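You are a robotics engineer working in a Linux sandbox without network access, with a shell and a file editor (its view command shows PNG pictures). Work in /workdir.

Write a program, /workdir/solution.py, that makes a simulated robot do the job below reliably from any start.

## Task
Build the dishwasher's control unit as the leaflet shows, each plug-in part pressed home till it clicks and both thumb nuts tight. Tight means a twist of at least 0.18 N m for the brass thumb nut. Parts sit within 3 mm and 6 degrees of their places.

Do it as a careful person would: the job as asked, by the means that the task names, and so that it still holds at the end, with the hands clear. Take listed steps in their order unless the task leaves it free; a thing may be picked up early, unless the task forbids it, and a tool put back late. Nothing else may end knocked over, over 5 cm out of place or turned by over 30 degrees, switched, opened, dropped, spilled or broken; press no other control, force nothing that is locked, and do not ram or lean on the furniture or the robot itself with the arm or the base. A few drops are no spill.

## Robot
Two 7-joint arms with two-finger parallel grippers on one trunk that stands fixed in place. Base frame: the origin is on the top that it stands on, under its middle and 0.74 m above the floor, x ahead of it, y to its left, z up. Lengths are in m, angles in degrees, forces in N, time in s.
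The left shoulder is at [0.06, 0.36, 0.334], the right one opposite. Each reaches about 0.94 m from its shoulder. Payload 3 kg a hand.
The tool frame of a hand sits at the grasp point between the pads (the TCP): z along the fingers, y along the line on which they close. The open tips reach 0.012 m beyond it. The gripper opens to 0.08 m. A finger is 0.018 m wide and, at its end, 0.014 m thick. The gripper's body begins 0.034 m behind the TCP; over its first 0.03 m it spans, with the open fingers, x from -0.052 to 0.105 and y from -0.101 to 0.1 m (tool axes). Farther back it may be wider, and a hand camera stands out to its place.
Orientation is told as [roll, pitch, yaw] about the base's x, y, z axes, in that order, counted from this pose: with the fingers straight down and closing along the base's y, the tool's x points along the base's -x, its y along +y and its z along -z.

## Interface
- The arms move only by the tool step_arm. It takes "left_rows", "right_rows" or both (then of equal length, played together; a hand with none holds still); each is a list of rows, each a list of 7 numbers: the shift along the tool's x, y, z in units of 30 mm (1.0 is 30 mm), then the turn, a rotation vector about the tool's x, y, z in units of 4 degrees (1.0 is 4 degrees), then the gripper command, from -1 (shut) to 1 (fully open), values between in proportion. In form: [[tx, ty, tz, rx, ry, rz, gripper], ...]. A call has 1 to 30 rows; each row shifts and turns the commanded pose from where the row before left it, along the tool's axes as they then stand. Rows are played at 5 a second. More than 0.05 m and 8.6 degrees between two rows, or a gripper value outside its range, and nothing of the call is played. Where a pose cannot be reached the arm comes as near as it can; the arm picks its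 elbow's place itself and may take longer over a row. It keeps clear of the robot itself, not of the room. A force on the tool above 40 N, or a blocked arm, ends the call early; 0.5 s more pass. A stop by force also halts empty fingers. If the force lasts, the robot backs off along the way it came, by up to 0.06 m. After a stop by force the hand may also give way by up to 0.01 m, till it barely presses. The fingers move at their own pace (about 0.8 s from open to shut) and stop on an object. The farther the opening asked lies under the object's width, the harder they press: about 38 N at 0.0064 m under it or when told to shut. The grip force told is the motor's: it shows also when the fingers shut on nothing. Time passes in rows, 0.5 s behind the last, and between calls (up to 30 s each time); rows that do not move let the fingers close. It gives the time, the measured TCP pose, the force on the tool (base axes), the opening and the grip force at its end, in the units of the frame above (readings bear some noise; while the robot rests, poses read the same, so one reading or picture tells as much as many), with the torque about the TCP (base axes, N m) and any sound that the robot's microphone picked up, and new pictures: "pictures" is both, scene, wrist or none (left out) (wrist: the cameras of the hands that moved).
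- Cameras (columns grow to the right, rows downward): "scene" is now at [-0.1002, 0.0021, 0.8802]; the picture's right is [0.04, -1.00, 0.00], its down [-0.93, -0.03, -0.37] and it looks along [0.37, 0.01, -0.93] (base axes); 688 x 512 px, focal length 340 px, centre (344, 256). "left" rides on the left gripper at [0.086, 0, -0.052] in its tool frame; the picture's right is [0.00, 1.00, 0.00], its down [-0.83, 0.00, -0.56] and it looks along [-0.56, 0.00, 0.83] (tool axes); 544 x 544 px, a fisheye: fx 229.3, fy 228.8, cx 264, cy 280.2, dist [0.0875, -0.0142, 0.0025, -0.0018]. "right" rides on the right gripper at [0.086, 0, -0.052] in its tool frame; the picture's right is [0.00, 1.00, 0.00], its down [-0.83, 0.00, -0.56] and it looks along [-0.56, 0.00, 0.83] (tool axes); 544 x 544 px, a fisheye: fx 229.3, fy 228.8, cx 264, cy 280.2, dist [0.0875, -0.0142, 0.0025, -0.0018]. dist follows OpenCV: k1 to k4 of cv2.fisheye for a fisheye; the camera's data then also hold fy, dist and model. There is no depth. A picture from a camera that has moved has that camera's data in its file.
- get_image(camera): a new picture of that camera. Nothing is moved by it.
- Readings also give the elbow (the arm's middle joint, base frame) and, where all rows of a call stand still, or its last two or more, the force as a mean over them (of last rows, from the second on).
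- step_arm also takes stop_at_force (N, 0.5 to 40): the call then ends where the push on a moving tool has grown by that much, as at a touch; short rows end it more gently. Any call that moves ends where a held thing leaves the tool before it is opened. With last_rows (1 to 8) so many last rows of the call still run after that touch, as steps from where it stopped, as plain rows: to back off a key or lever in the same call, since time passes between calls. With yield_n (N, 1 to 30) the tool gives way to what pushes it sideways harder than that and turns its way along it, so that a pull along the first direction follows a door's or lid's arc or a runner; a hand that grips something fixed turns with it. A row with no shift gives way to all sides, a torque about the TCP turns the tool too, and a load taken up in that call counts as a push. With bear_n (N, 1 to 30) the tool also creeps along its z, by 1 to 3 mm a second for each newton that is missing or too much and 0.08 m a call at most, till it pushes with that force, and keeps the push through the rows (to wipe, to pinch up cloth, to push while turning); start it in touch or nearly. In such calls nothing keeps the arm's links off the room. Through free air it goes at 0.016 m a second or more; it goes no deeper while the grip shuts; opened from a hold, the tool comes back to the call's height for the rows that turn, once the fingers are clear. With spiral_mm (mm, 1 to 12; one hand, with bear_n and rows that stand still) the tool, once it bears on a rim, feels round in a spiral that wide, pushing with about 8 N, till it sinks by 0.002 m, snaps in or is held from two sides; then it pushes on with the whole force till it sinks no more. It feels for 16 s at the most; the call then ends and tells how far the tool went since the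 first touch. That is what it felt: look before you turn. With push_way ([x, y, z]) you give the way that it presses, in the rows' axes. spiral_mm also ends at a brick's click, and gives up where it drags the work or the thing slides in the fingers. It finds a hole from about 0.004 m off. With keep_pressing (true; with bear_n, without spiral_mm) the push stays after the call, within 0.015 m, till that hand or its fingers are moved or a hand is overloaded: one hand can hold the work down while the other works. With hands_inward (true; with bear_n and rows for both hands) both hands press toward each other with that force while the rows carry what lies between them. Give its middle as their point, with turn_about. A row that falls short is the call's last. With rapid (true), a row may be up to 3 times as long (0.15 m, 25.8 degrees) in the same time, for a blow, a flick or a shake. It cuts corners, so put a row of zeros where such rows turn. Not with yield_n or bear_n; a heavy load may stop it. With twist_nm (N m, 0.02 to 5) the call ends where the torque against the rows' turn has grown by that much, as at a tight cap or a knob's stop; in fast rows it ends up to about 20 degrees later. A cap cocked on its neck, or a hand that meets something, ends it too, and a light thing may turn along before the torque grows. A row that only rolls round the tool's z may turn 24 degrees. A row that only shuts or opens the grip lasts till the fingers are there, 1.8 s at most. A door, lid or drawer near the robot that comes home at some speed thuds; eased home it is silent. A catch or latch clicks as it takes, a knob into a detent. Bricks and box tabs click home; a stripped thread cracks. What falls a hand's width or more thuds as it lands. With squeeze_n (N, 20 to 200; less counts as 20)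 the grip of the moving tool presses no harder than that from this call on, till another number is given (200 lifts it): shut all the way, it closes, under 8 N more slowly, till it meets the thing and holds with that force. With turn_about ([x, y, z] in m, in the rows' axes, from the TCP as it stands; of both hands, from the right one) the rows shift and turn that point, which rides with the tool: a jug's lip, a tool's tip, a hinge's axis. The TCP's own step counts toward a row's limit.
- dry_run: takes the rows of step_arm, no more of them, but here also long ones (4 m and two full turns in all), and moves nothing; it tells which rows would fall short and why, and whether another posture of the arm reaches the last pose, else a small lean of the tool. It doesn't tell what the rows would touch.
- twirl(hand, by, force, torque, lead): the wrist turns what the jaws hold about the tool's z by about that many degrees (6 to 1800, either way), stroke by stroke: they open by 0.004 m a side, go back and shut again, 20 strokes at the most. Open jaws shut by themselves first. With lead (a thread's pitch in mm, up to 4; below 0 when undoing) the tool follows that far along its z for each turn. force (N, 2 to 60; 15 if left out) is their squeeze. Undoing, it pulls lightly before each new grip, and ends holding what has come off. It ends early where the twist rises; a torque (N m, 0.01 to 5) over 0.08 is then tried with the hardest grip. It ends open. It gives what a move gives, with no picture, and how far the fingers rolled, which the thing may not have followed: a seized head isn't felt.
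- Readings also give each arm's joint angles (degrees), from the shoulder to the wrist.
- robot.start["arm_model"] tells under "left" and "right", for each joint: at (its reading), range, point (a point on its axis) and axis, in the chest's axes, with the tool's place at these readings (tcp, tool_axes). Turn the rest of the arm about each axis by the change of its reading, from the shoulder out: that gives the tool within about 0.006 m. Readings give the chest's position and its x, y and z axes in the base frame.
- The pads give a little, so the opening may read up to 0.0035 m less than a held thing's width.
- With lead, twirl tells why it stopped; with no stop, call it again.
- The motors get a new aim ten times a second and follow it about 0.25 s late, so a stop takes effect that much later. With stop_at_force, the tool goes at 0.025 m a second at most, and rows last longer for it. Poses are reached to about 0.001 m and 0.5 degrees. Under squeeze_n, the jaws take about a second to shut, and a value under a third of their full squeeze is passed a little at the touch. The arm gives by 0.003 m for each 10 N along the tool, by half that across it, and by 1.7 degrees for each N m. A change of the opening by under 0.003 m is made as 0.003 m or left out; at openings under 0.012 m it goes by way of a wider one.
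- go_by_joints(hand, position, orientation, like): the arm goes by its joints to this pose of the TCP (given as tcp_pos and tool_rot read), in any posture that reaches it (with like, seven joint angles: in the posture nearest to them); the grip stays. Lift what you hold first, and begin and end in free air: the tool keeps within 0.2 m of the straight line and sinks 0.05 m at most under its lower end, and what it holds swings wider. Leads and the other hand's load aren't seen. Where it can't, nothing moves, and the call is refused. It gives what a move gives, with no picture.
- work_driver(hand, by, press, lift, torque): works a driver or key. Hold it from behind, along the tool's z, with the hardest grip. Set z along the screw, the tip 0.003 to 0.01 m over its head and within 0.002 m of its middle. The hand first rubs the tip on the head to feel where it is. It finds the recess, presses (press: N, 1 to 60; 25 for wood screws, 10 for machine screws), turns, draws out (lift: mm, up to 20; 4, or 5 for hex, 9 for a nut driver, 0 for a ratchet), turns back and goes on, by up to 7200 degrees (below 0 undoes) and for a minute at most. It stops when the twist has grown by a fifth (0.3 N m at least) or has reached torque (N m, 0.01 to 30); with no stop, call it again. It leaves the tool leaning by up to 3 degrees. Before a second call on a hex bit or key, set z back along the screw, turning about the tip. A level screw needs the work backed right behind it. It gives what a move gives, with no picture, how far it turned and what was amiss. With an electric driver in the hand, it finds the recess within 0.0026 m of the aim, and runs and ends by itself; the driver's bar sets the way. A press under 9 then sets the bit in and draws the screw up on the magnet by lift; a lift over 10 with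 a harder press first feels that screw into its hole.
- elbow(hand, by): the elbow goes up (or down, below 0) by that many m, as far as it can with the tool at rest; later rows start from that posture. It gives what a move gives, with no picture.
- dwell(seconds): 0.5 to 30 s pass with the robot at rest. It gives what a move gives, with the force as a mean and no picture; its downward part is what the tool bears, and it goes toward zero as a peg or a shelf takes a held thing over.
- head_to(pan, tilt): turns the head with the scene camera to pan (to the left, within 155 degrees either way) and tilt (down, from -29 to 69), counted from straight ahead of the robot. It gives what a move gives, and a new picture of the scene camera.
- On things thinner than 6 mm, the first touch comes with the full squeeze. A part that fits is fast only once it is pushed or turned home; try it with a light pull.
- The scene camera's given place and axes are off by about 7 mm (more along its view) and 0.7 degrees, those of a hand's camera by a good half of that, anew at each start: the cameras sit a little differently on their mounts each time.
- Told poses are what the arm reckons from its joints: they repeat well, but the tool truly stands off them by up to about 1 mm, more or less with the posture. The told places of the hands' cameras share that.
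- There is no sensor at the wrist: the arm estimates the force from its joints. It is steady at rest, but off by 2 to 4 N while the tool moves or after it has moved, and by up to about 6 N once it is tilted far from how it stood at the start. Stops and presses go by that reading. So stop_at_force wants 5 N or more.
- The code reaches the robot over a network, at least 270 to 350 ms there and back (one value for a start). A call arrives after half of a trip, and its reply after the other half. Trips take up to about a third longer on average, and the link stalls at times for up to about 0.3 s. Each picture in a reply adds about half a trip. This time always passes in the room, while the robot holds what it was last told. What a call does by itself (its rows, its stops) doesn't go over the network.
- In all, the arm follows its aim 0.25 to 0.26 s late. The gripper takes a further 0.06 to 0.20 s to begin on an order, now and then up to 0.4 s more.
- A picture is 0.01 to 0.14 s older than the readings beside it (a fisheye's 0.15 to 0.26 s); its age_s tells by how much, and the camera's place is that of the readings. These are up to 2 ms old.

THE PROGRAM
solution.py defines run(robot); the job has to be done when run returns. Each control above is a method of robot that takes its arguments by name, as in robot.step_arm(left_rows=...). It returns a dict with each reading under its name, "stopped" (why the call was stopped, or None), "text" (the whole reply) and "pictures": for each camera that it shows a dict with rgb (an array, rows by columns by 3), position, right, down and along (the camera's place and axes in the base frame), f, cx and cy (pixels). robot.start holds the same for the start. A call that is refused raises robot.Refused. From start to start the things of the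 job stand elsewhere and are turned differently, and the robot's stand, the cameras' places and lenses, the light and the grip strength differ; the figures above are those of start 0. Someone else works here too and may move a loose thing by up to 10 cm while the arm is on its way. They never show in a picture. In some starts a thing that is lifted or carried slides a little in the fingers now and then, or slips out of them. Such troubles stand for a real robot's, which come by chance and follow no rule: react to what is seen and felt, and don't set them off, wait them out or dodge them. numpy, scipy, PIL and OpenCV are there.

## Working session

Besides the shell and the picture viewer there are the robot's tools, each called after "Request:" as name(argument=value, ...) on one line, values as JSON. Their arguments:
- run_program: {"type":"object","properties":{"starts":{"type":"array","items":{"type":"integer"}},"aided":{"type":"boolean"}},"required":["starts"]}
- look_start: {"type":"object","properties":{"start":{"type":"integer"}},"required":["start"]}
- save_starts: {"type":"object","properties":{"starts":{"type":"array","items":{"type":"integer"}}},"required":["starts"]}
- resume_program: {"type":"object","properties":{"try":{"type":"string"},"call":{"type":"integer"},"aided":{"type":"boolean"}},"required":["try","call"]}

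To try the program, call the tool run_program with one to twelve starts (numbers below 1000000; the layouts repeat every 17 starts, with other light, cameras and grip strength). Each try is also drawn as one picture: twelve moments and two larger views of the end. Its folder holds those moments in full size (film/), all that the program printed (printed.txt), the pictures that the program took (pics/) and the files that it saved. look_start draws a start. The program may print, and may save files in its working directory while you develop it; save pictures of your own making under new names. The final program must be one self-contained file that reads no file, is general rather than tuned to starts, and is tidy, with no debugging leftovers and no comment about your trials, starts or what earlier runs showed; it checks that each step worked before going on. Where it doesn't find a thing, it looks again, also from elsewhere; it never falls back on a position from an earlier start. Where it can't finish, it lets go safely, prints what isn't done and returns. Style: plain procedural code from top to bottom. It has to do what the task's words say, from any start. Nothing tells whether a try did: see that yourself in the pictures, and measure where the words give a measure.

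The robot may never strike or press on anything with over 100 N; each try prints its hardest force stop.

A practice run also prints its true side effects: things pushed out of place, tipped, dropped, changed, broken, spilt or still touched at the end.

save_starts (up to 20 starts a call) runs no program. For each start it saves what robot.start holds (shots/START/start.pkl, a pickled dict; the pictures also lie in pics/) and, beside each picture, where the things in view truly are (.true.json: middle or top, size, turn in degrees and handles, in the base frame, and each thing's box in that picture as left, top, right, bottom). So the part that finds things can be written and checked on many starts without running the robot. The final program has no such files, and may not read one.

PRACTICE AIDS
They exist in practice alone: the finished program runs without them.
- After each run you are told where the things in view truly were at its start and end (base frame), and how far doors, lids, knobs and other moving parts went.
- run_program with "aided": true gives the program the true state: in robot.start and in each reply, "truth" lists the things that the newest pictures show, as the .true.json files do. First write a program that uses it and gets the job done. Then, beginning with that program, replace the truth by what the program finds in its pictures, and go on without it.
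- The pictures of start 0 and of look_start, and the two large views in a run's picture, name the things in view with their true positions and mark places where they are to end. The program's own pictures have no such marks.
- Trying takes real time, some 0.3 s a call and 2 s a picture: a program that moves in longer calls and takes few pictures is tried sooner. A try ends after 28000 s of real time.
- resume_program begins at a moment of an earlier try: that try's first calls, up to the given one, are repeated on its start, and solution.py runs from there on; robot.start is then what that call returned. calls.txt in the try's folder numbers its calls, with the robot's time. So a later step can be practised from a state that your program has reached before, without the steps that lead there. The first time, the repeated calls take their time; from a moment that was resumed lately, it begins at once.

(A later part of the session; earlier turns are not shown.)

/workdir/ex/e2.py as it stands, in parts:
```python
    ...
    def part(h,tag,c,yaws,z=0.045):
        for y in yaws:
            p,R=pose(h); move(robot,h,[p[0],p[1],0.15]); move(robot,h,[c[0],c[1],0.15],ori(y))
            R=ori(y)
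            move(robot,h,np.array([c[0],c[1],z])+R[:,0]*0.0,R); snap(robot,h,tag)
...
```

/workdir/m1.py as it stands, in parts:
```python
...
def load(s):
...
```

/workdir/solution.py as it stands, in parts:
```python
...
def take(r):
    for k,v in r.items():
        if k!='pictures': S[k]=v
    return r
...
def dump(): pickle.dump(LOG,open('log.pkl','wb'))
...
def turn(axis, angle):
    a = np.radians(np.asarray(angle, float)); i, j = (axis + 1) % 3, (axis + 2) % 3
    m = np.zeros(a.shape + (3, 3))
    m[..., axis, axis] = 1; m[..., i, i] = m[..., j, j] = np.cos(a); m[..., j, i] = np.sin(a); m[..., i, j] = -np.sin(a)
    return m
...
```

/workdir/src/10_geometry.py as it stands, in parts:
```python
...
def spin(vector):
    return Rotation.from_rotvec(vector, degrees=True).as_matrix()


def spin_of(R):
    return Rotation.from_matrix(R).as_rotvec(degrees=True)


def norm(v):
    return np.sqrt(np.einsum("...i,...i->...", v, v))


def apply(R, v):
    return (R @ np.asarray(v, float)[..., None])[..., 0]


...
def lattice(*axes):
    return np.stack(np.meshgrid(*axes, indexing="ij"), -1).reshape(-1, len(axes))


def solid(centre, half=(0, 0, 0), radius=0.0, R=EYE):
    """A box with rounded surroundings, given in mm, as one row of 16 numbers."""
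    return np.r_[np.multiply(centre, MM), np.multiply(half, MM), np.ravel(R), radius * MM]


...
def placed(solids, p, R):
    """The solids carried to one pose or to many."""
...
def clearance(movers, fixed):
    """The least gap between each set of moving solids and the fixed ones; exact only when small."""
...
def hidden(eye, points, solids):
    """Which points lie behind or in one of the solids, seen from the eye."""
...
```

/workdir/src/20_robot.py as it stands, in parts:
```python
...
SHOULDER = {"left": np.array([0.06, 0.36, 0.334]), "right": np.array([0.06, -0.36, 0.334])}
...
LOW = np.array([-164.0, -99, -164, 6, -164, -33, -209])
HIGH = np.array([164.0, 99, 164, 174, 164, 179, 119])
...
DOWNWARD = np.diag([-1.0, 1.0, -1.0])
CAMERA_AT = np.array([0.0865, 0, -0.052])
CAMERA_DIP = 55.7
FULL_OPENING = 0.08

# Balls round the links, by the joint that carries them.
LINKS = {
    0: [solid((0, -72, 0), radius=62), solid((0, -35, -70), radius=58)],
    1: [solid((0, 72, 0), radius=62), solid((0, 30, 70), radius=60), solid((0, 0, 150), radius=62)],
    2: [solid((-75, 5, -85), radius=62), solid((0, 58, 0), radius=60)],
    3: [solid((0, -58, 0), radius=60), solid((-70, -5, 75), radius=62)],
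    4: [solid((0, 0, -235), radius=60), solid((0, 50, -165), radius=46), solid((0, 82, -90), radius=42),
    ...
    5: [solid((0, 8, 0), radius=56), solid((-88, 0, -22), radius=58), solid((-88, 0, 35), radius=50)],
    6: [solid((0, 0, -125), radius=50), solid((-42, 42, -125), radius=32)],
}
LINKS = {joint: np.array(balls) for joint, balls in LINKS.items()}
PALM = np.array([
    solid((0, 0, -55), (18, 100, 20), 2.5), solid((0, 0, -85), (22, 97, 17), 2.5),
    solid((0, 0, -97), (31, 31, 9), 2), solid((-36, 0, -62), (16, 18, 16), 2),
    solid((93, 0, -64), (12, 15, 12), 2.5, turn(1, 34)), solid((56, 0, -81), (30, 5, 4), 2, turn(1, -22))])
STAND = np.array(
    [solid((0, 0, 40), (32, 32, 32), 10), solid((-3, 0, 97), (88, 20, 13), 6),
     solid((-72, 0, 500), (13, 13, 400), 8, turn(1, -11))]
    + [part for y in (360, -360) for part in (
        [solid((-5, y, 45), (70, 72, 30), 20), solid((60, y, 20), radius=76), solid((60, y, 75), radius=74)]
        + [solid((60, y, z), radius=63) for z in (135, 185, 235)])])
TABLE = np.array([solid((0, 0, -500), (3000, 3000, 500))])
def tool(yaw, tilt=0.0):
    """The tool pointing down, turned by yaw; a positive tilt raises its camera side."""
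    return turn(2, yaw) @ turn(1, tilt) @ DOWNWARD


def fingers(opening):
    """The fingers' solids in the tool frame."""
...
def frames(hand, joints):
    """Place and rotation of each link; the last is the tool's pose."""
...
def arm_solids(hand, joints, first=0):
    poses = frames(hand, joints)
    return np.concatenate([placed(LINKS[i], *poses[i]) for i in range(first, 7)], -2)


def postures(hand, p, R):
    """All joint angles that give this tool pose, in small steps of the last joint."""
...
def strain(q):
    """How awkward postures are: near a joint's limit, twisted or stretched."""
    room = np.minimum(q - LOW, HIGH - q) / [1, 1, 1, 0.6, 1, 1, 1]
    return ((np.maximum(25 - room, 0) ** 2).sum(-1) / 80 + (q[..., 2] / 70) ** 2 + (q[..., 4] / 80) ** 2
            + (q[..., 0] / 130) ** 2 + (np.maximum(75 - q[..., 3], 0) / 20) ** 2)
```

View /workdir/v/a.png

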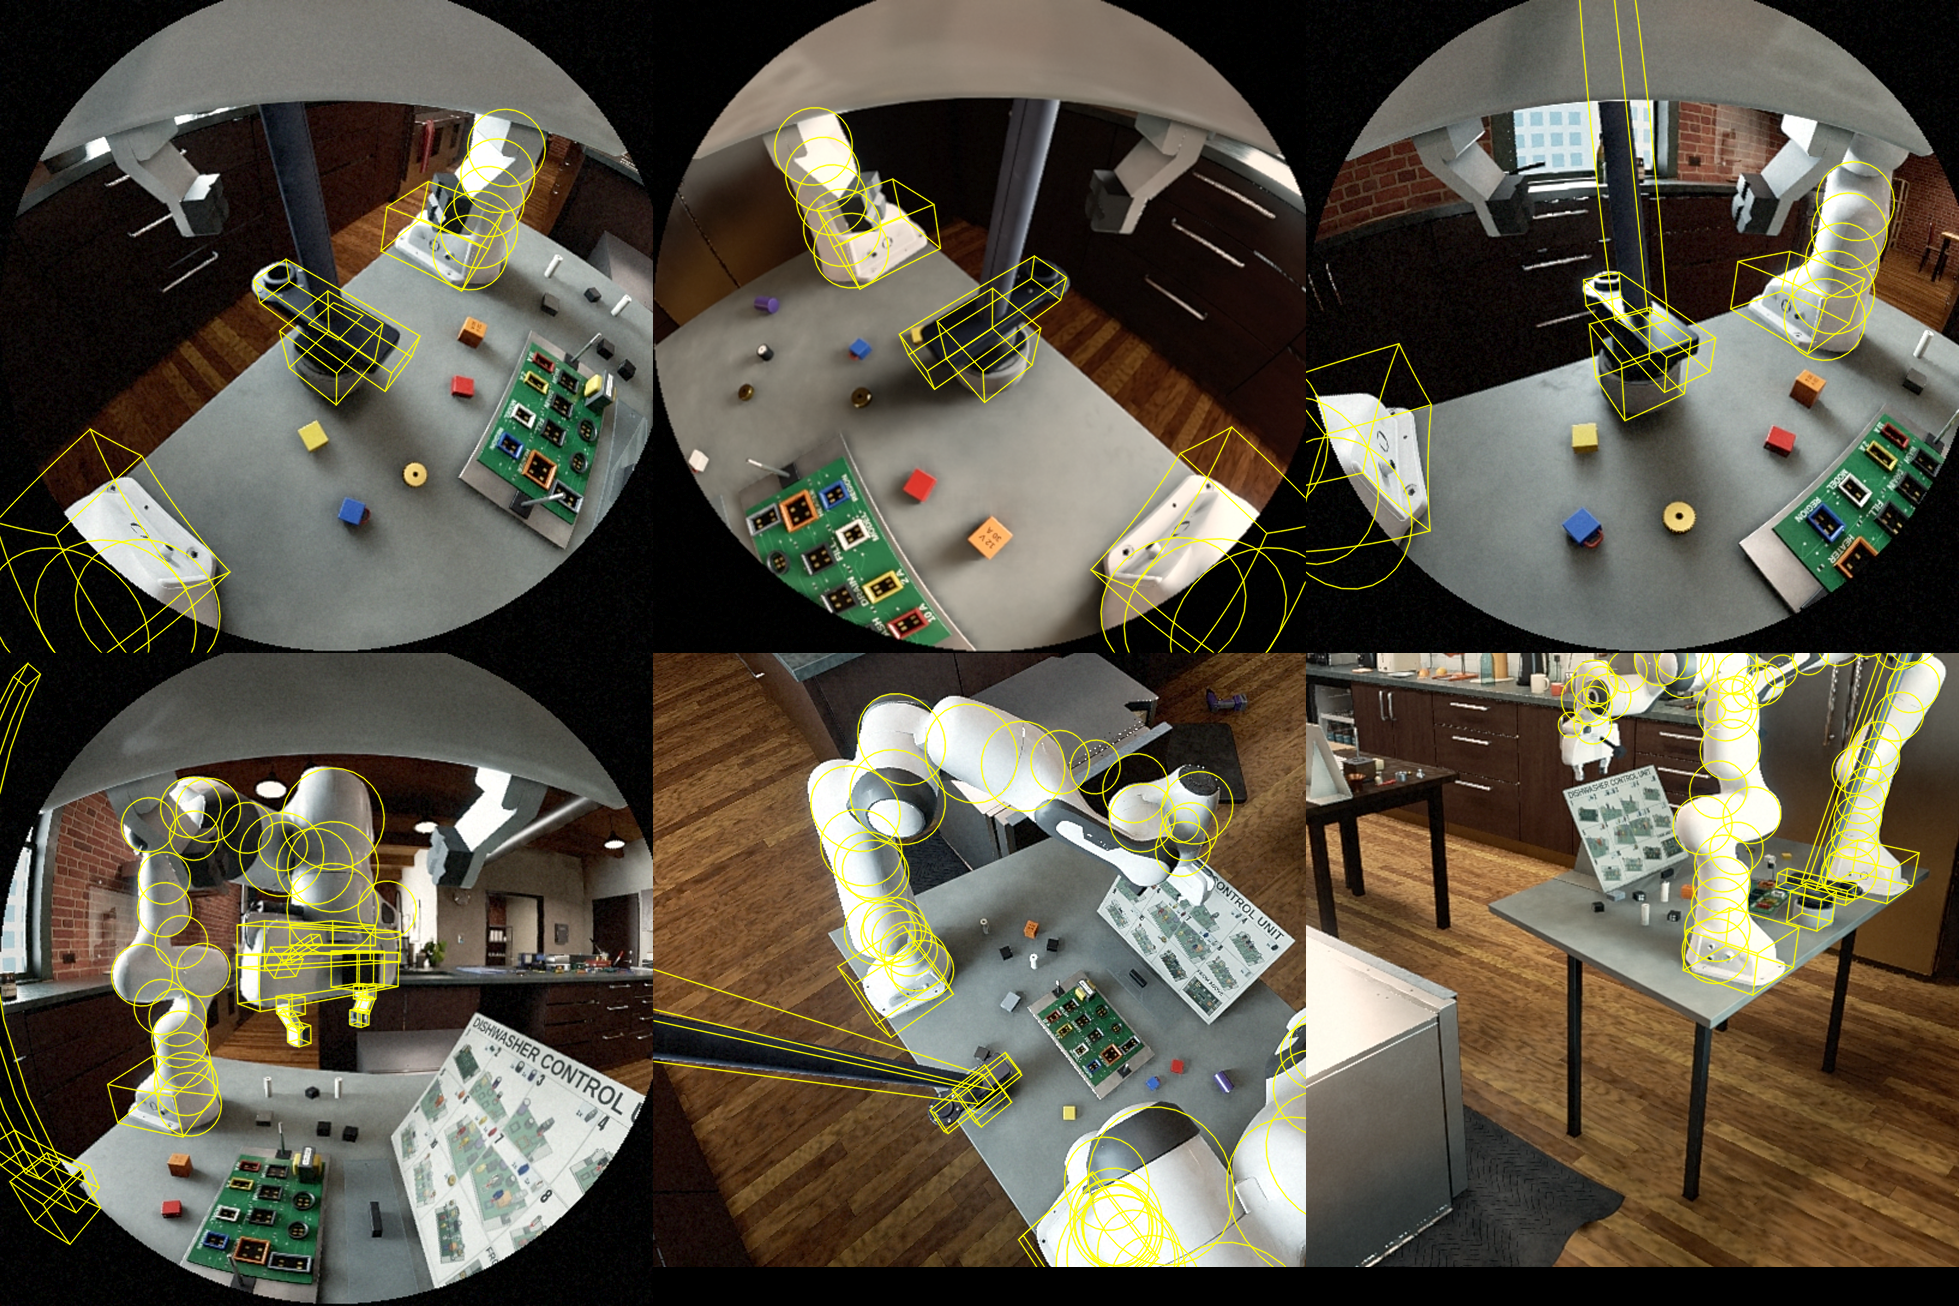

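```bash
cd /workdir; python3 - <<'E'
s=open('src/20_robot.py').read()
s=s.replace("# Balls round the links, by the joint that carries them.","# Balls round the right arm's links, by the joint that carries them; the left arm is its mirror image.")
s=s.replace("solid((-42, 42, -125), radius=32)","solid((-42, -42, -125), radius=32)")
s=s.replace("LINKS = {joint: np.array(balls) for joint, balls in LINKS.items()}\n","MIRROR = {\"left\": np.r_[1, -1, np.ones(14)], \"right\": np.ones(16)}\n")
s=s.replace("placed(LINKS[i], *poses[i])","placed(LINKS[i] * MIRROR[hand], *poses[i])")
s=s.replace("solid((0, 0, 40), (32, 32, 32), 10), solid((-3, 0, 97), (88, 20, 13), 6)","solid((0, 0, 30), (22, 22, 30), 27), solid((-5, 0, 97), (84, 19, 13), 6)")
s=s.replace("solid((-72, 0, 500), (13, 13, 400), 8, turn(1, -11))","solid((-79, 0, 500), (13, 13, 400), 8, turn(1, -11.5))")
open('src/20_robot.py','w').write(s)
E
cat > src/30_things.py <<'E'
# ---------------------------------------------------------------- the things of the job

# size: the body in mm, with z along the way it is plugged in; mark: what tells its top;
# seats: where it goes on the board, in mm.
KINDS = {
    "buzzer": dict(size=(22, 22, 20), round=True, mark="disc", seats=[(36, 52)]),
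    "capacitor": dict(size=(28, 28, 44), round=True, mark="lid", seats=[(-18, 52)]),
    "program module": dict(size=(16, 42, 32), round=False, mark="print", seats=[(88, 50)]),
    "small relay": dict(size=(20, 28, 26), round=False, mark="print", seats=[(-76, 0), (-28, 0), (20, 0)]),
    "heater relay": dict(size=(28, 32, 30), round=False, mark="print", seats=[(78, 0)]),
    "yellow fuse": dict(size=(13, 28, 24), round=False, mark="print", seats=[(-36, -50)]),
    "red fuse": dict(size=(13, 28, 24), round=False, mark="print", seats=[(-80, -50)]),
    "blue jumper": dict(size=(15, 23, 22), round=False, mark="loop", seats=[(74, -50)]),
    "white jumper": dict(size=(15, 23, 22), round=False, mark="loop", seats=[(26, -50)]),
    "spacer": dict(size=(17.5, 17.5, 52), round=True, mark=None, seats=[(-127, 0), (127, 0)]),
    "guard": dict(size=(50, 12, 21), round=False, mark=None, seats=[(0, 0)]),
    "thumb nut": dict(size=(25.5, 25.5, 13), round=True, mark=None, seats=[(-127, 0), (127, 0)]),
}
BOARD_TOP = 12 * MM
RIM_TOP = 20 * MM
STUD_TOP = 84 * MM
PLATE = np.array([280, 80, 3]) * MM
BOARD = np.array([
    solid((0, 0, 5), (142, 85, 5), 1), solid((0, 0, 10), (115, 80, 9.5)),
    solid((-84, 52, 31), (24, 10, 20), 1.5), solid((-84, 52, 28), (16, 21, 16), 1),
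    solid((-127, 0, 42), (0.01, 0.01, 39), 4.5), solid((127, 0, 42), (0.01, 0.01, 39), 4.5)])
LEAFLET_SLOPE = 55.0
LEAFLET_SIZE = np.array([322, 420, 2]) * MM
LEAFLET = np.array([
    solid((92, 0, 132), (161, 210, 2), 9, turn(1, -LEAFLET_SLOPE)), solid((140, 0, 60), (50, 200, 60), 9),
    solid((100, 0, 0), (96, 210, 4), 3)])
BENCH_AIR = np.array([solid((500, 0, 130), (340, 700, 140))])

world = {}


def size_of(kind):
    return np.array(KINDS[kind]["size"]) * MM


def shape_of(kind, margin=1.0):
    """A thing's solids about the middle of its body; the guard's body is its handle."""
    half = np.array(KINDS[kind]["size"]) / 2
    shape = [solid((0, 0, 0), half, margin)]
    if KINDS[kind]["mark"] == "loop":
        shape.append(solid((0, 0, half[2] + 4), (1.5, 8, 4), margin))
    if kind == "guard":
        shape.append(solid((0, 0, -half[2] - PLATE[2] / MM / 2), PLATE / MM / 2, margin))
    return np.array(shape)


def flat_pose(spot):
    """The pose of something that stands on the table at (x, y, yaw)."""
    return np.array([spot[0], spot[1], 0.0]), turn(2, spot[2])


def on_board(points):
    p, R = flat_pose(world["board"])
    return p + np.asarray(points, float) @ R.T


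def furnishings():
    """The solids of the board and the leaflet; while they are unknown, all the room they may take."""
    if world["leaflet"] is None:
        return BENCH_AIR
    return np.r_[placed(LEAFLET, *flat_pose(world["leaflet"])), placed(BOARD, *flat_pose(world["board"]))]


def part_solids(skip=None):
    shapes = [placed(shape_of(part["kind"], part["margin"]), part["p"], part["R"]) for part in world["parts"]
              if part is not skip and part["state"] in ("loose", "fitted")]
    return np.concatenate(shapes + [np.zeros((0, 16))])


E
cat > src/40_motion.py <<'E'
# ---------------------------------------------------------------- moving

PARKED = np.array([-55.0, -15, 0, 125, 0, 70, -55])


def command(control, **arguments):
    """Calls one of the robot's controls and keeps its readings."""
    reply = getattr(world["robot"], control)(**arguments)
    world["told"].update({name: value for name, value in reply.items() if name != "pictures"})
    return reply


def joints(hand):
    return np.array(world["told"][hand + "_joint angles"])


def tcp(hand):
    told = world["told"]
    R = Rotation.from_euler("xyz", told[hand + "_tool_rot"], degrees=True).as_matrix() @ DOWNWARD
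    return np.array(told[hand + "_tcp_pos"]), R


def opening(hand):
    return world["told"][hand + "_grip_width"]


def hand_solids(width, load=None):
    """The hand in the tool frame, with the part that it holds as (kind, p, R)."""
    shape = np.r_[PALM, fingers(width)]
    return shape if load is None else np.r_[shape, placed(shape_of(load[0]), load[1], load[2])]


def whole_arm(hand, q):
    return np.r_[arm_solids(hand, q), placed(hand_solids(FULL_OPENING), *frames(hand, q)[6])]


def surroundings(hand, skip=None, other=None):
    """All that this arm must keep clear of, with the other arm parked unless its joints are given."""
    arm = whole_arm(OTHER[hand], PARKED if other is None else other)
    arm[:, 15] += 0.008
    shoulder = solid(SHOULDER[hand] / MM, radius=105)
    return np.r_[TABLE, STAND, arm, [shoulder], furnishings(), part_solids(skip)]


def stance(hand, p, R, fixed, near=None):
    """The best posture for a tool pose and its cost, or None; with near, the one next to that."""
    q = postures(hand, p, R)
    cost = strain(q) if near is None else norm(q - near) / 10
    best = np.argsort(cost)[:24 if near is None else 3]
    if not len(best):
        return None
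    q, gap = q[best], clearance(arm_solids(hand, q[best], 2), fixed)
    cost = cost[best] + np.maximum(0.03 - gap, 0) * 80 + 1000 * (gap < 0.004)
    return (q[cost.argmin()], cost.min()) if cost.min() < 1000 else None


def swing_is_free(hand, qa, qb, shape, fixed):
    """Whether the arm can go straight from one posture to another by its joints."""
    q = np.linspace(qa, qb, 4 + int(abs(qb - qa).max() / 2.5))
    p, R = frames(hand, q)[6]
    line = np.linspace(p[0], p[-1], len(q))
    if norm(p - line).max() > 0.17 or p[:, 2].min() < min(p[0, 2], p[-1, 2]) - 0.035:
        return False
    gap = clearance(np.concatenate([arm_solids(hand, q, 2), placed(shape, p, R)], 1), fixed)
    wanted = np.minimum(gap[0] + 0.1 * norm(p - p[0]), gap[-1] + 0.1 * norm(p - p[-1])) - 0.002
    return bool((gap >= np.minimum(wanted, 0.018)).all())


def waypoints(hand, start, goal, shape, fixed):
    """Postures by way of which the arm may get from start to goal."""
    stops = []
    for q in (start, goal):
        p, R = frames(hand, q)[6]
        for shift in (0.05 * UP, 0.14 * UP, -0.1 * R[:, 2], 0.3 * UP):
            found = stance(hand, p + shift, R, fixed, q)
            stops += [found[0]] if found else []
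        easy = np.array([np.clip(q[0], -40, 60), -10, 0, 115, 0, 75, np.clip(q[6], -180, 90)])
        stops += [easy, (q + easy) / 2, (q + easy) / 2 + [0, -10, 0, -20, 0, 0, 0], q + [0, 0, 0, -25, 0, 0, 0]]
    middle = (start + goal) / 2
    stops += [middle, middle + [0, -15, 0, -10, 0, 0, 0], middle + [0, -30, 0, -20, 0, 0, 0]]
    stops += [[q1, -10, 0, 115, 0, 75, middle[6]] for q1 in (-30, 10, 45)]
    stops = np.clip(stops, LOW + 5, HIGH - 5)
    movers = np.concatenate([arm_solids(hand, stops, 2), placed(shape, *frames(hand, stops)[6])], 1)
    return list(stops[clearance(movers, fixed) > 0.015])


def route(hand, goal, shape, fixed, barred):
    """The quickest chain of free swings to the goal, or None."""
    start = joints(hand)

    def is_open(qa, qb):
        tried = any(abs(qa - a).max() < 4 and abs(qb - b).max() < 4 for a, b in barred)
        return not tried and swing_is_free(hand, qa, qb, shape, fixed)

    if is_open(start, goal):
        return [goal]
    nodes = [start, goal] + waypoints(hand, start, goal, shape, fixed)
    reached, queue = set(), [(0.0, 0.0, [0])]
    while queue:
        _, spent, chain = heapq.heappop(queue)
        last = chain[-1]
        if last in reached or (last and not is_open(nodes[chain[-2]], nodes[last])):
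            continue
        if last == 1:
            return [nodes[i] for i in chain[1:]]
        reached.add(last)
        for i in set(range(len(nodes))) - reached:
            total = spent + 50 + abs(nodes[i] - nodes[last]).max()
            heapq.heappush(queue, (total + abs(nodes[i] - goal).max() + 50 * (i != 1), total, chain + [i]))
    return None


def swing(hand, goal):
    """Takes the arm to a posture through free air. Tells whether it got there."""
    barred = []
    for _ in range(5):
        fixed = surroundings(hand, other=joints(OTHER[hand]))
        chain = route(hand, goal, hand_solids(opening(hand), world["load"][hand]), fixed, barred)
        if chain is None:
            return False
        for q in chain:
            p, R = frames(hand, q)[6]
            angles = Rotation.from_matrix(R @ DOWNWARD).as_euler("xyz", degrees=True)
            before = joints(hand)
            try:
                reply = command("go_by_joints", hand=hand, position=p.tolist(), orientation=angles.tolist(),
                                like=q.tolist())
            except world["robot"].Refused:
                barred.append((before, q))
                break
            world["aim"][hand] = (p, R)
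            if norm(tcp(hand)[0] - p) > 0.004:
                world["aim"][hand] = tcp(hand)
                barred.append((joints(hand), q))
                break
            if reply["stopped"] and world["load"][hand] is not None:
                return False
        else:
            return True
    return False


def park(hand):
    return abs(joints(hand) - PARKED).max() < 12 or swing(hand, PARKED)


def travel(hand, goal):
    """Parks the other arm and takes this one to a posture."""
    park(OTHER[hand])
    return swing(hand, goal)


def glide(hand, p=None, R=None, width=None, step=0.025, rests=0, **options):
    """Moves the tool along a straight line, with the fingers told to that width. Gives the reply."""
    p0, R0 = world["aim"][hand]
    p, R = p0 if p is None else p, R0 if R is None else R
    if width is not None:
        world["grip"][hand] = float(np.clip(2 * width / FULL_OPENING - 1, -1, 1))
    twist = spin_of(R0.T @ R)
    n = int(np.clip(np.ceil(max(norm(p - p0) / step, norm(twist) / 6)), 1, 30 - rests))
    rows = [[*((R0 @ spin(twist * i / n)).T @ (p - p0) / n / 0.03), *(twist / n / 4), world["grip"][hand]]
            for i in range(n)] + [[0] * 6 + [world["grip"][hand]]] * rests
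    reply = command("step_arm", **{hand + "_rows": np.array(rows, float).tolist()}, **options)
    arrived = not reply["stopped"] and "bear_n" not in options and norm(tcp(hand)[0] - p) < 0.003
    world["aim"][hand] = (p, R) if arrived else tcp(hand)
    return reply


def viewpoint(target, distances_, dips, yaws, hands=HANDS, liking=None):
    """A hand and posture from which a camera sees the target well, or None."""
    options = []
    for hand in hands:
        fixed = surroundings(hand)
        views = lattice(distances_, dips, yaws)
        R = tool(views[:, 2], views[:, 1] - CAMERA_DIP)
        eyes = target - views[:, :1] * apply(turn(2, views[:, 2]) @ turn(1, views[:, 1]), [1, 0, 0])
        p = eyes - R @ CAMERA_AT
        shape = hand_solids(FULL_OPENING, world["load"][hand])
        free = clearance(placed(shape, p, R), fixed) > 0.015
        cost = (views[:, 0] - distances_[0]) * 30 + abs(views[:, 1] - dips[0]) / 12
        cost = cost + (0 if liking is None else liking(eyes)) + (hand != world["active"])
        bound = np.inf
        for i in np.flatnonzero(free)[np.argsort(cost[free])]:
            if cost[i] > bound:
                break
            found = stance(hand, p[i], R[i], fixed)
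            if found and not hidden(eyes[i], target[None] + 0.012 * UP, np.r_[STAND, furnishings()[:2]])[0]:
                total = cost[i] + found[1] / 2 + abs(found[0] - joints(hand)).max() / 90
                options.append((total, len(options), hand, found[0]))
                bound = min(bound, total - 0.5)
    return [option[2:] for option in sorted(options)]


E
cat > ex/survey0.py <<'E'
import pickle
def run(robot):
    world.update(robot=robot,told=dict(robot.start),parts=[],board=None,leaflet=None,load={h:None for h in HANDS},grip={h:1.0 for h in HANDS},active='left')
    world['aim']={h:tcp(h) for h in HANDS}
    LOG=[]
    def snap(h,tag):
        r=robot.get_image(camera=h)
        LOG.append(dict(tag=tag,hand=h,pic=r['pictures'][h],S={k:v for k,v in world['told'].items() if k not in('text','truth','arm_model','pictures')},truth=r.get('truth')))
    for h in HANDS:
        p,R=tcp(h);glide(h,np.r_[p[:2],max(p[2],0.33)])
    for h in HANDS:
        s=1 if h=='left' else -1
        world['active']=h
        for x,y,yaw,dip in ((0.52,0.42,0,80),(0.56,0.14,0,75),(0.36,0.02,-90,85),(0.3,0.25,-45,88),(0.13,0.08,-110,85),(-0.03,0.16,-170,65),(0.27,0.47,60,85)):
            v=viewpoint(np.array([x,s*y,0]),(0.40,0.43,0.46),(dip,dip-10),s*(yaw+np.array([0,-15,15,-30,30])),(h,))
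            ok=v and travel(*v[0])
            if not ok: print('fail',h,x,y,len(v))
            else: snap(h,'survey')
    pickle.dump(LOG,open('log.pkl','wb'))
    print(world['told']['time_s'])
E
cat src/10*.py src/20*.py src/30*.py src/40*.py ex/survey0.py > solution.py
cat > fake.py <<'E'
"kinematic stand-in for the robot, to catch bugs offline"
import pickle,numpy as np
class Fake:
    class Refused(Exception): pass
    def __init__(s,g,n):
        s.g=g;s.start=pickle.load(open(f'/workdir/shots/{n}/start.pkl','rb'));s.t={k:v for k,v in s.start.items() if k!='pictures'};s.n=0
    def put(s,h,q):
        g=s.g;p,R=g['frames'](h,q)[6];s.t[h+'_joint angles']=list(q);s.t[h+'_tcp_pos']=list(p);s.t[h+'_tool_rot']=list(g['Rotation'].from_matrix(R@g['DOWNWARD']).as_euler('xyz',degrees=True));s.n+=1
        return dict(s.t,pictures={})
    def go_by_joints(s,hand,position,orientation,like):
        s.t['time_s']+=1.5+abs(np.array(like)-s.t[hand+'_joint angles']).max()/42;return s.put(hand,np.array(like))
    def step_arm(s,left_rows=None,right_rows=None,**k):
        g=s.g;h='left' if left_rows else 'right';q=np.array(s.t[h+'_joint angles']);p,R=g['frames'](h,q)[6]
        for r in left_rows or right_rows:
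            p=p+R@r[:3]*.03;R=R@g['spin'](np.array(r[3:6])*4);Q=g['postures'](h,p,R);s.t[h+'_grip_width']=(r[6]+1)*.04;s.t['time_s']+=.2
            if len(Q): q=Q[g['norm'](Q-q).argmin()]
        return s.put(h,q)
    def get_image(s,camera): return dict(pictures={camera:None})
E
mkdir -p /tmp/w; cd /tmp/w; time python3 - <<'E'
import sys;sys.path.insert(0,'/workdir')
exec(open('/workdir/solution.py').read())
from fake import Fake
f=Fake(globals(),0);run(f);print(f.n)
for l in pickle.load(open('log.pkl','rb')): h=l['hand'];print(np.round(l['S'][h+'_tcp_pos'],2),np.round(l['S'][h+'_tool_rot']),np.round(l['S'][h+'_joint angles']))
print(frames('left',PARKED)[6][0])
E
```

```text
fail left 0.52 0.42 0
fail left 0.56 0.14 0
fail left 0.36 0.02 0
fail left 0.3 0.25 0
fail left 0.27 0.47 0
fail right 0.52 0.42 0
fail right 0.56 0.14 0
fail right 0.36 0.02 0
fail right 0.3 0.25 0
fail right 0.27 0.47 0
28.59200397661636
11
[0.13 0.07 0.31] [  0.  29. -80.] [ 59. -24.  17. 143.   3.  89.  -8.]
[0.07 0.12 0.32] [ -0.   9. 160.] [135. -76. -31. 167. -39.  91. -72.]
[ 0.13 -0.07  0.31] [ 0. 29. 80.] [ 59. -24.  17. 143.   3.  89.  -8.]
[ 0.07 -0.12  0.32] [   0.    9. -160.] [135. -76. -31. 167. -39.  91. -72.]
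[0.33242626 0.74906502 0.39977404]
real	0m0.947s
user	0m1.080s
sys	0m0.055s
```

```bash
cd /workdir && ls && cat src/10_geometry.py src/20_robot.py
```

```text
ba.py
ba0.pkl
ba8.pkl
crop.py
dev_draw.py
ex
fake.py
m1.py
pics
runs
shots
solution.py
src
start0
v
vis.py
"""Builds the dishwasher's control unit: plug-in parts, spacers, splash guard and thumb nuts.

The hand cameras find the things by fitting their outlines. Each part is moved with grasps that a
collision model picks; parts that lie on a side are first stood up on the table.
Lengths are in m and angles in degrees. A pose is a place p and a rotation matrix R.
"""
import heapq
import itertools

import cv2
import numpy as np
from scipy.optimize import least_squares, linear_sum_assignment
from scipy.spatial.transform import Rotation

MM = 0.001
EYE = np.eye(3)
UP = np.array([0.0, 0.0, 1.0])
HANDS = ("left", "right")
OTHER = {"left": "right", "right": "left"}


# ---------------------------------------------------------------- geometry

def turn(axis, angle):
    """Rotation matrices about the x (0), y (1) or z (2) axis."""
    a = np.radians(np.asarray(angle, float))
    i, j = (axis + 1) % 3, (axis + 2) % 3
    m = np.zeros(a.shape + (3, 3))
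    m[..., axis, axis] = 1
    m[..., i, i] = m[..., j, j] = np.cos(a)
    m[..., j, i], m[..., i, j] = np.sin(a), -np.sin(a)
    return m


def spin(vector):
    return Rotation.from_rotvec(vector, degrees=True).as_matrix()


def spin_of(R):
    return Rotation.from_matrix(R).as_rotvec(degrees=True)


def norm(v):
    return np.sqrt(np.einsum("...i,...i->...", v, v))


def apply(R, v):
    return (R @ np.asarray(v, float)[..., None])[..., 0]


def heading(v):
    return np.degrees(np.arctan2(v[1], v[0]))


def lattice(*axes):
    return np.stack(np.meshgrid(*axes, indexing="ij"), -1).reshape(-1, len(axes))


def solid(centre, half=(0, 0, 0), radius=0.0, R=EYE):
    """A box with rounded surroundings, given in mm, as one row of 16 numbers."""
    return np.r_[np.multiply(centre, MM), np.multiply(half, MM), np.ravel(R), radius * MM]


def axes_of(solids):
    return solids[..., 6:15].reshape(solids.shape[:-1] + (3, 3))


def placed(solids, p, R):
    """The solids carried to one pose or to many."""
    p, R = np.asarray(p)[..., None, :], np.asarray(R)[..., None, :, :]
    centres = p + apply(R, solids[:, :3])
    out = np.array(np.broadcast_to(solids, centres.shape[:-1] + (16,)))
    out[..., :3] = centres
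    out[..., 6:15] = (R @ axes_of(solids)).reshape(R.shape[:-3] + (-1, 9))
    return out


def in_frames(points, solids):
    """Each point in the frame of each solid: points by solids by 3."""
    A = axes_of(solids)
    local = points @ A.transpose(1, 0, 2).reshape(3, -1)
    return local.reshape(len(points), -1, 3) - np.einsum("ni,nij->nj", solids[:, :3], A)


def distances(points, solids):
    """Distance from each point to each solid."""
    return norm(np.maximum(abs(in_frames(points, solids)) - solids[:, 3:6], 0)) - solids[:, 15]


def separation(a, b):
    """The widest gap along any separating axis of boxes that are paired row by row."""
    C = axes_of(a).transpose(0, 2, 1) @ axes_of(b)
    t = np.einsum("ni,nij->nj", b[:, :3] - a[:, :3], axes_of(a))
    ha, hb, D = a[:, 3:6], b[:, 3:6], abs(C)
    u, v = [1, 2, 0], [2, 0, 1]
    faces_a = abs(t) - ha - apply(D, hb)
    faces_b = abs(np.einsum("ni,nij->nj", t, C)) - hb - np.einsum("ni,nij->nj", ha, D)
    edges = (abs(t[:, v, None] * C[:, u] - t[:, u, None] * C[:, v]) - ha[:, u, None] * D[:, v]
             - ha[:, v, None] * D[:, u] - hb[:, None, u] * D[:, :, v] - hb[:, None, v] * D[:, :, u] - 1e-5)
    edges /= np.sqrt(np.maximum(1 - C * C, 1e-6))
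    return np.maximum(np.maximum(faces_a, faces_b).max(1), edges.max((1, 2))) - a[:, 15] - b[:, 15]


def clearance(movers, fixed):
    """The least gap between each set of moving solids and the fixed ones; exact only when small."""
    a = movers.reshape(-1, 16)
    size = norm(a[:, 3:6])
    gaps = distances(a[:, :3], fixed) - (size + a[:, 15])[:, None]
    i, j = np.nonzero((gaps < 0.03) & (size > 0)[:, None])
    if len(i):
        b = fixed[j]
        local = np.einsum("ni,nij->nj", b[:, :3] - a[i, :3], axes_of(a[i]))
        from_b = norm(np.maximum(abs(local) - a[i, 3:6], 0)) - norm(b[:, 3:6]) - a[i, 15] - b[:, 15]
        gaps[i, j] = np.maximum(gaps[i, j], np.maximum(from_b, separation(a[i], b)))
    return gaps.min(1).reshape(movers.shape[:-1]).min(-1)


def hidden(eye, points, solids):
    """Which points lie behind or in one of the solids, seen from the eye."""
    start = in_frames(eye[None], solids)
    way = in_frames(points, solids) - start
    way[abs(way) < 1e-9] = 1e-9
    half = solids[:, 3:6] + 0.85 * solids[:, 15:]
    t0, t1 = (-half - start) / way, (half - start) / way
    enter, leave = np.minimum(t0, t1).max(2), np.maximum(t0, t1).min(2)
    return ((enter < leave) & (enter > 0) & (enter < 1)).any(1)


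# ---------------------------------------------------------------- the robot's shape and kinematics

SHOULDER = {"left": np.array([0.06, 0.36, 0.334]), "right": np.array([0.06, -0.36, 0.334])}
SIGN = {"left": np.array([-1.0, 1, -1, 1, -1, 1, -1]), "right": np.ones(7)}
LOW = np.array([-164.0, -99, -164, 6, -164, -33, -209])
HIGH = np.array([164.0, 99, 164, 174, 164, 179, 119])
UPPER_ARM = np.array([0.0825, 0, 0.316])
FOREARM = np.array([-0.0825, 0, 0.384])
WRIST = np.array([-0.088, 0, 0.207])
DOWNWARD = np.diag([-1.0, 1.0, -1.0])
CAMERA_AT = np.array([0.0865, 0, -0.052])
CAMERA_DIP = 55.7
FULL_OPENING = 0.08

# Balls round the right arm's links, by the joint that carries them; the left arm is its mirror image.
LINKS = {
    0: [solid((0, -72, 0), radius=62), solid((0, -35, -70), radius=58)],
    1: [solid((0, 72, 0), radius=62), solid((0, 30, 70), radius=60), solid((0, 0, 150), radius=62)],
    2: [solid((-75, 5, -85), radius=62), solid((0, 58, 0), radius=60)],
    3: [solid((0, -58, 0), radius=60), solid((-70, -5, 75), radius=62)],
    4: [solid((0, 0, -235), radius=60), solid((0, 50, -165), radius=46), solid((0, 82, -90), radius=42),
        solid((0, 78, 0), radius=58)],
    5: [solid((0, 8, 0), radius=56), solid((-88, 0, -22), radius=58), solid((-88, 0, 35), radius=50)],
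    6: [solid((0, 0, -125), radius=50), solid((-42, -42, -125), radius=32)],
}
MIRROR = {"left": np.r_[1, -1, np.ones(14)], "right": np.ones(16)}
PALM = np.array([
    solid((0, 0, -55), (18, 100, 20), 2.5), solid((0, 0, -85), (22, 97, 17), 2.5),
    solid((0, 0, -97), (31, 31, 9), 2), solid((-36, 0, -62), (16, 18, 16), 2),
    solid((93, 0, -64), (12, 15, 12), 2.5, turn(1, 34)), solid((56, 0, -81), (30, 5, 4), 2, turn(1, -22))])
STAND = np.array(
    [solid((0, 0, 30), (22, 22, 30), 27), solid((-5, 0, 97), (84, 19, 13), 6),
     solid((-79, 0, 500), (13, 13, 400), 8, turn(1, -11.5))]
    + [part for y in (360, -360) for part in (
        [solid((-5, y, 45), (70, 72, 30), 20), solid((60, y, 20), radius=76), solid((60, y, 75), radius=74)]
        + [solid((60, y, z), radius=63) for z in (135, 185, 235)])])
TABLE = np.array([solid((0, 0, -500), (3000, 3000, 500))])


def tool(yaw, tilt=0.0):
    """The tool pointing down, turned by yaw; a positive tilt raises its camera side."""
    return turn(2, yaw) @ turn(1, tilt) @ DOWNWARD


def fingers(opening):
    """The fingers' solids in the tool frame."""
    y = opening / MM / 2
    return np.array([part for s in (-1, 1) for part in (
        solid((0, s * (y + 7.3), 3), (8.8, 7.3, 9), 0.3),
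        solid((0, s * (y + 17), -12), (9, 3, 10), 0.5, turn(0, s * 33)),
        solid((0, s * (y + 17), -28), (10, 9, 8), 0.5))])


def frames(hand, joints):
    """Place and rotation of each link; the last is the tool's pose."""
    q = np.asarray(joints, float) * SIGN[hand]
    R = [turn(2, q[..., 0])]
    for i in range(1, 7):
        R.append(R[-1] @ turn(1 if i % 2 else 2, q[..., i]))
    shoulder = np.broadcast_to(SHOULDER[hand], q.shape[:-1] + (3,))
    elbow = shoulder + R[2] @ UPPER_ARM
    wrist = elbow + R[3] @ FOREARM
    return list(zip((shoulder, shoulder, elbow, elbow, wrist, wrist, wrist + R[5] @ WRIST), R))


def arm_solids(hand, joints, first=0):
    poses = frames(hand, joints)
    return np.concatenate([placed(LINKS[i] * MIRROR[hand], *poses[i]) for i in range(first, 7)], -2)


def postures(hand, p, R):
    """All joint angles that give this tool pose, in small steps of the last joint."""
    q7 = np.tile(np.arange(LOW[6] + 5, HIGH[6] - 4, 2.0) * SIGN[hand][6], 4)
    wrist_side, shoulder_side = np.repeat([[1, -1, 1, -1], [1, 1, -1, -1]], len(q7) // 4, 1)
    R6 = R @ turn(2, -q7)
    v = SHOULDER[hand] - p + R6 @ WRIST
    c = (norm(v) ** 2 - UPPER_ARM @ UPPER_ARM - FOREARM @ FOREARM) / (2 * norm(UPPER_ARM) * norm(FOREARM))
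    q4 = np.degrees(np.arccos(np.clip(c, -1, 1))) + heading(UPPER_ARM[::-2]) - heading(FOREARM[::-2])
    v4, v6 = -(turn(1, -q4) @ UPPER_ARM + FOREARM), np.einsum("nji,nj->ni", R6, v)
    k = v4[:, 2] / np.hypot(v6[:, 0], v6[:, 2])
    q6 = np.degrees(np.arctan2(-v6[:, 0], v6[:, 2]) + wrist_side * np.arccos(np.clip(k, -1, 1)))
    q5 = heading(v4.T) - heading(apply(turn(1, q6), v6).T)
    R3 = R6 @ turn(1, -q6) @ turn(2, -q5) @ turn(1, -q4)
    q1 = heading(shoulder_side * R3[:, :, 2].T)
    q2 = shoulder_side * np.degrees(np.arccos(np.clip(R3[:, 2, 2], -1, 1)))
    q3 = heading(shoulder_side * np.array([-R3[:, 2, 0], R3[:, 2, 1]]))
    middle = (LOW + HIGH) / 2
    q = (np.stack([q1, q2, q3, q4, q5, q6, q7], 1) * SIGN[hand] - middle + 180) % 360 - 180 + middle
    return q[(abs(c) < 1) & (abs(k) < 1) & ((q > LOW + 4) & (q < HIGH - 4)).all(1) & (q[:, 3] > 42)]


def strain(q):
    """How awkward postures are: near a joint's limit, twisted or stretched."""
    room = np.minimum(q - LOW, HIGH - q) / [1, 1, 1, 0.6, 1, 1, 1]
    return ((np.maximum(25 - room, 0) ** 2).sum(-1) / 80 + (q[..., 2] / 70) ** 2 + (q[..., 4] / 80) ** 2
            + (q[..., 0] / 130) ** 2 + (np.maximum(75 - q[..., 3], 0) / 20) ** 2)
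```

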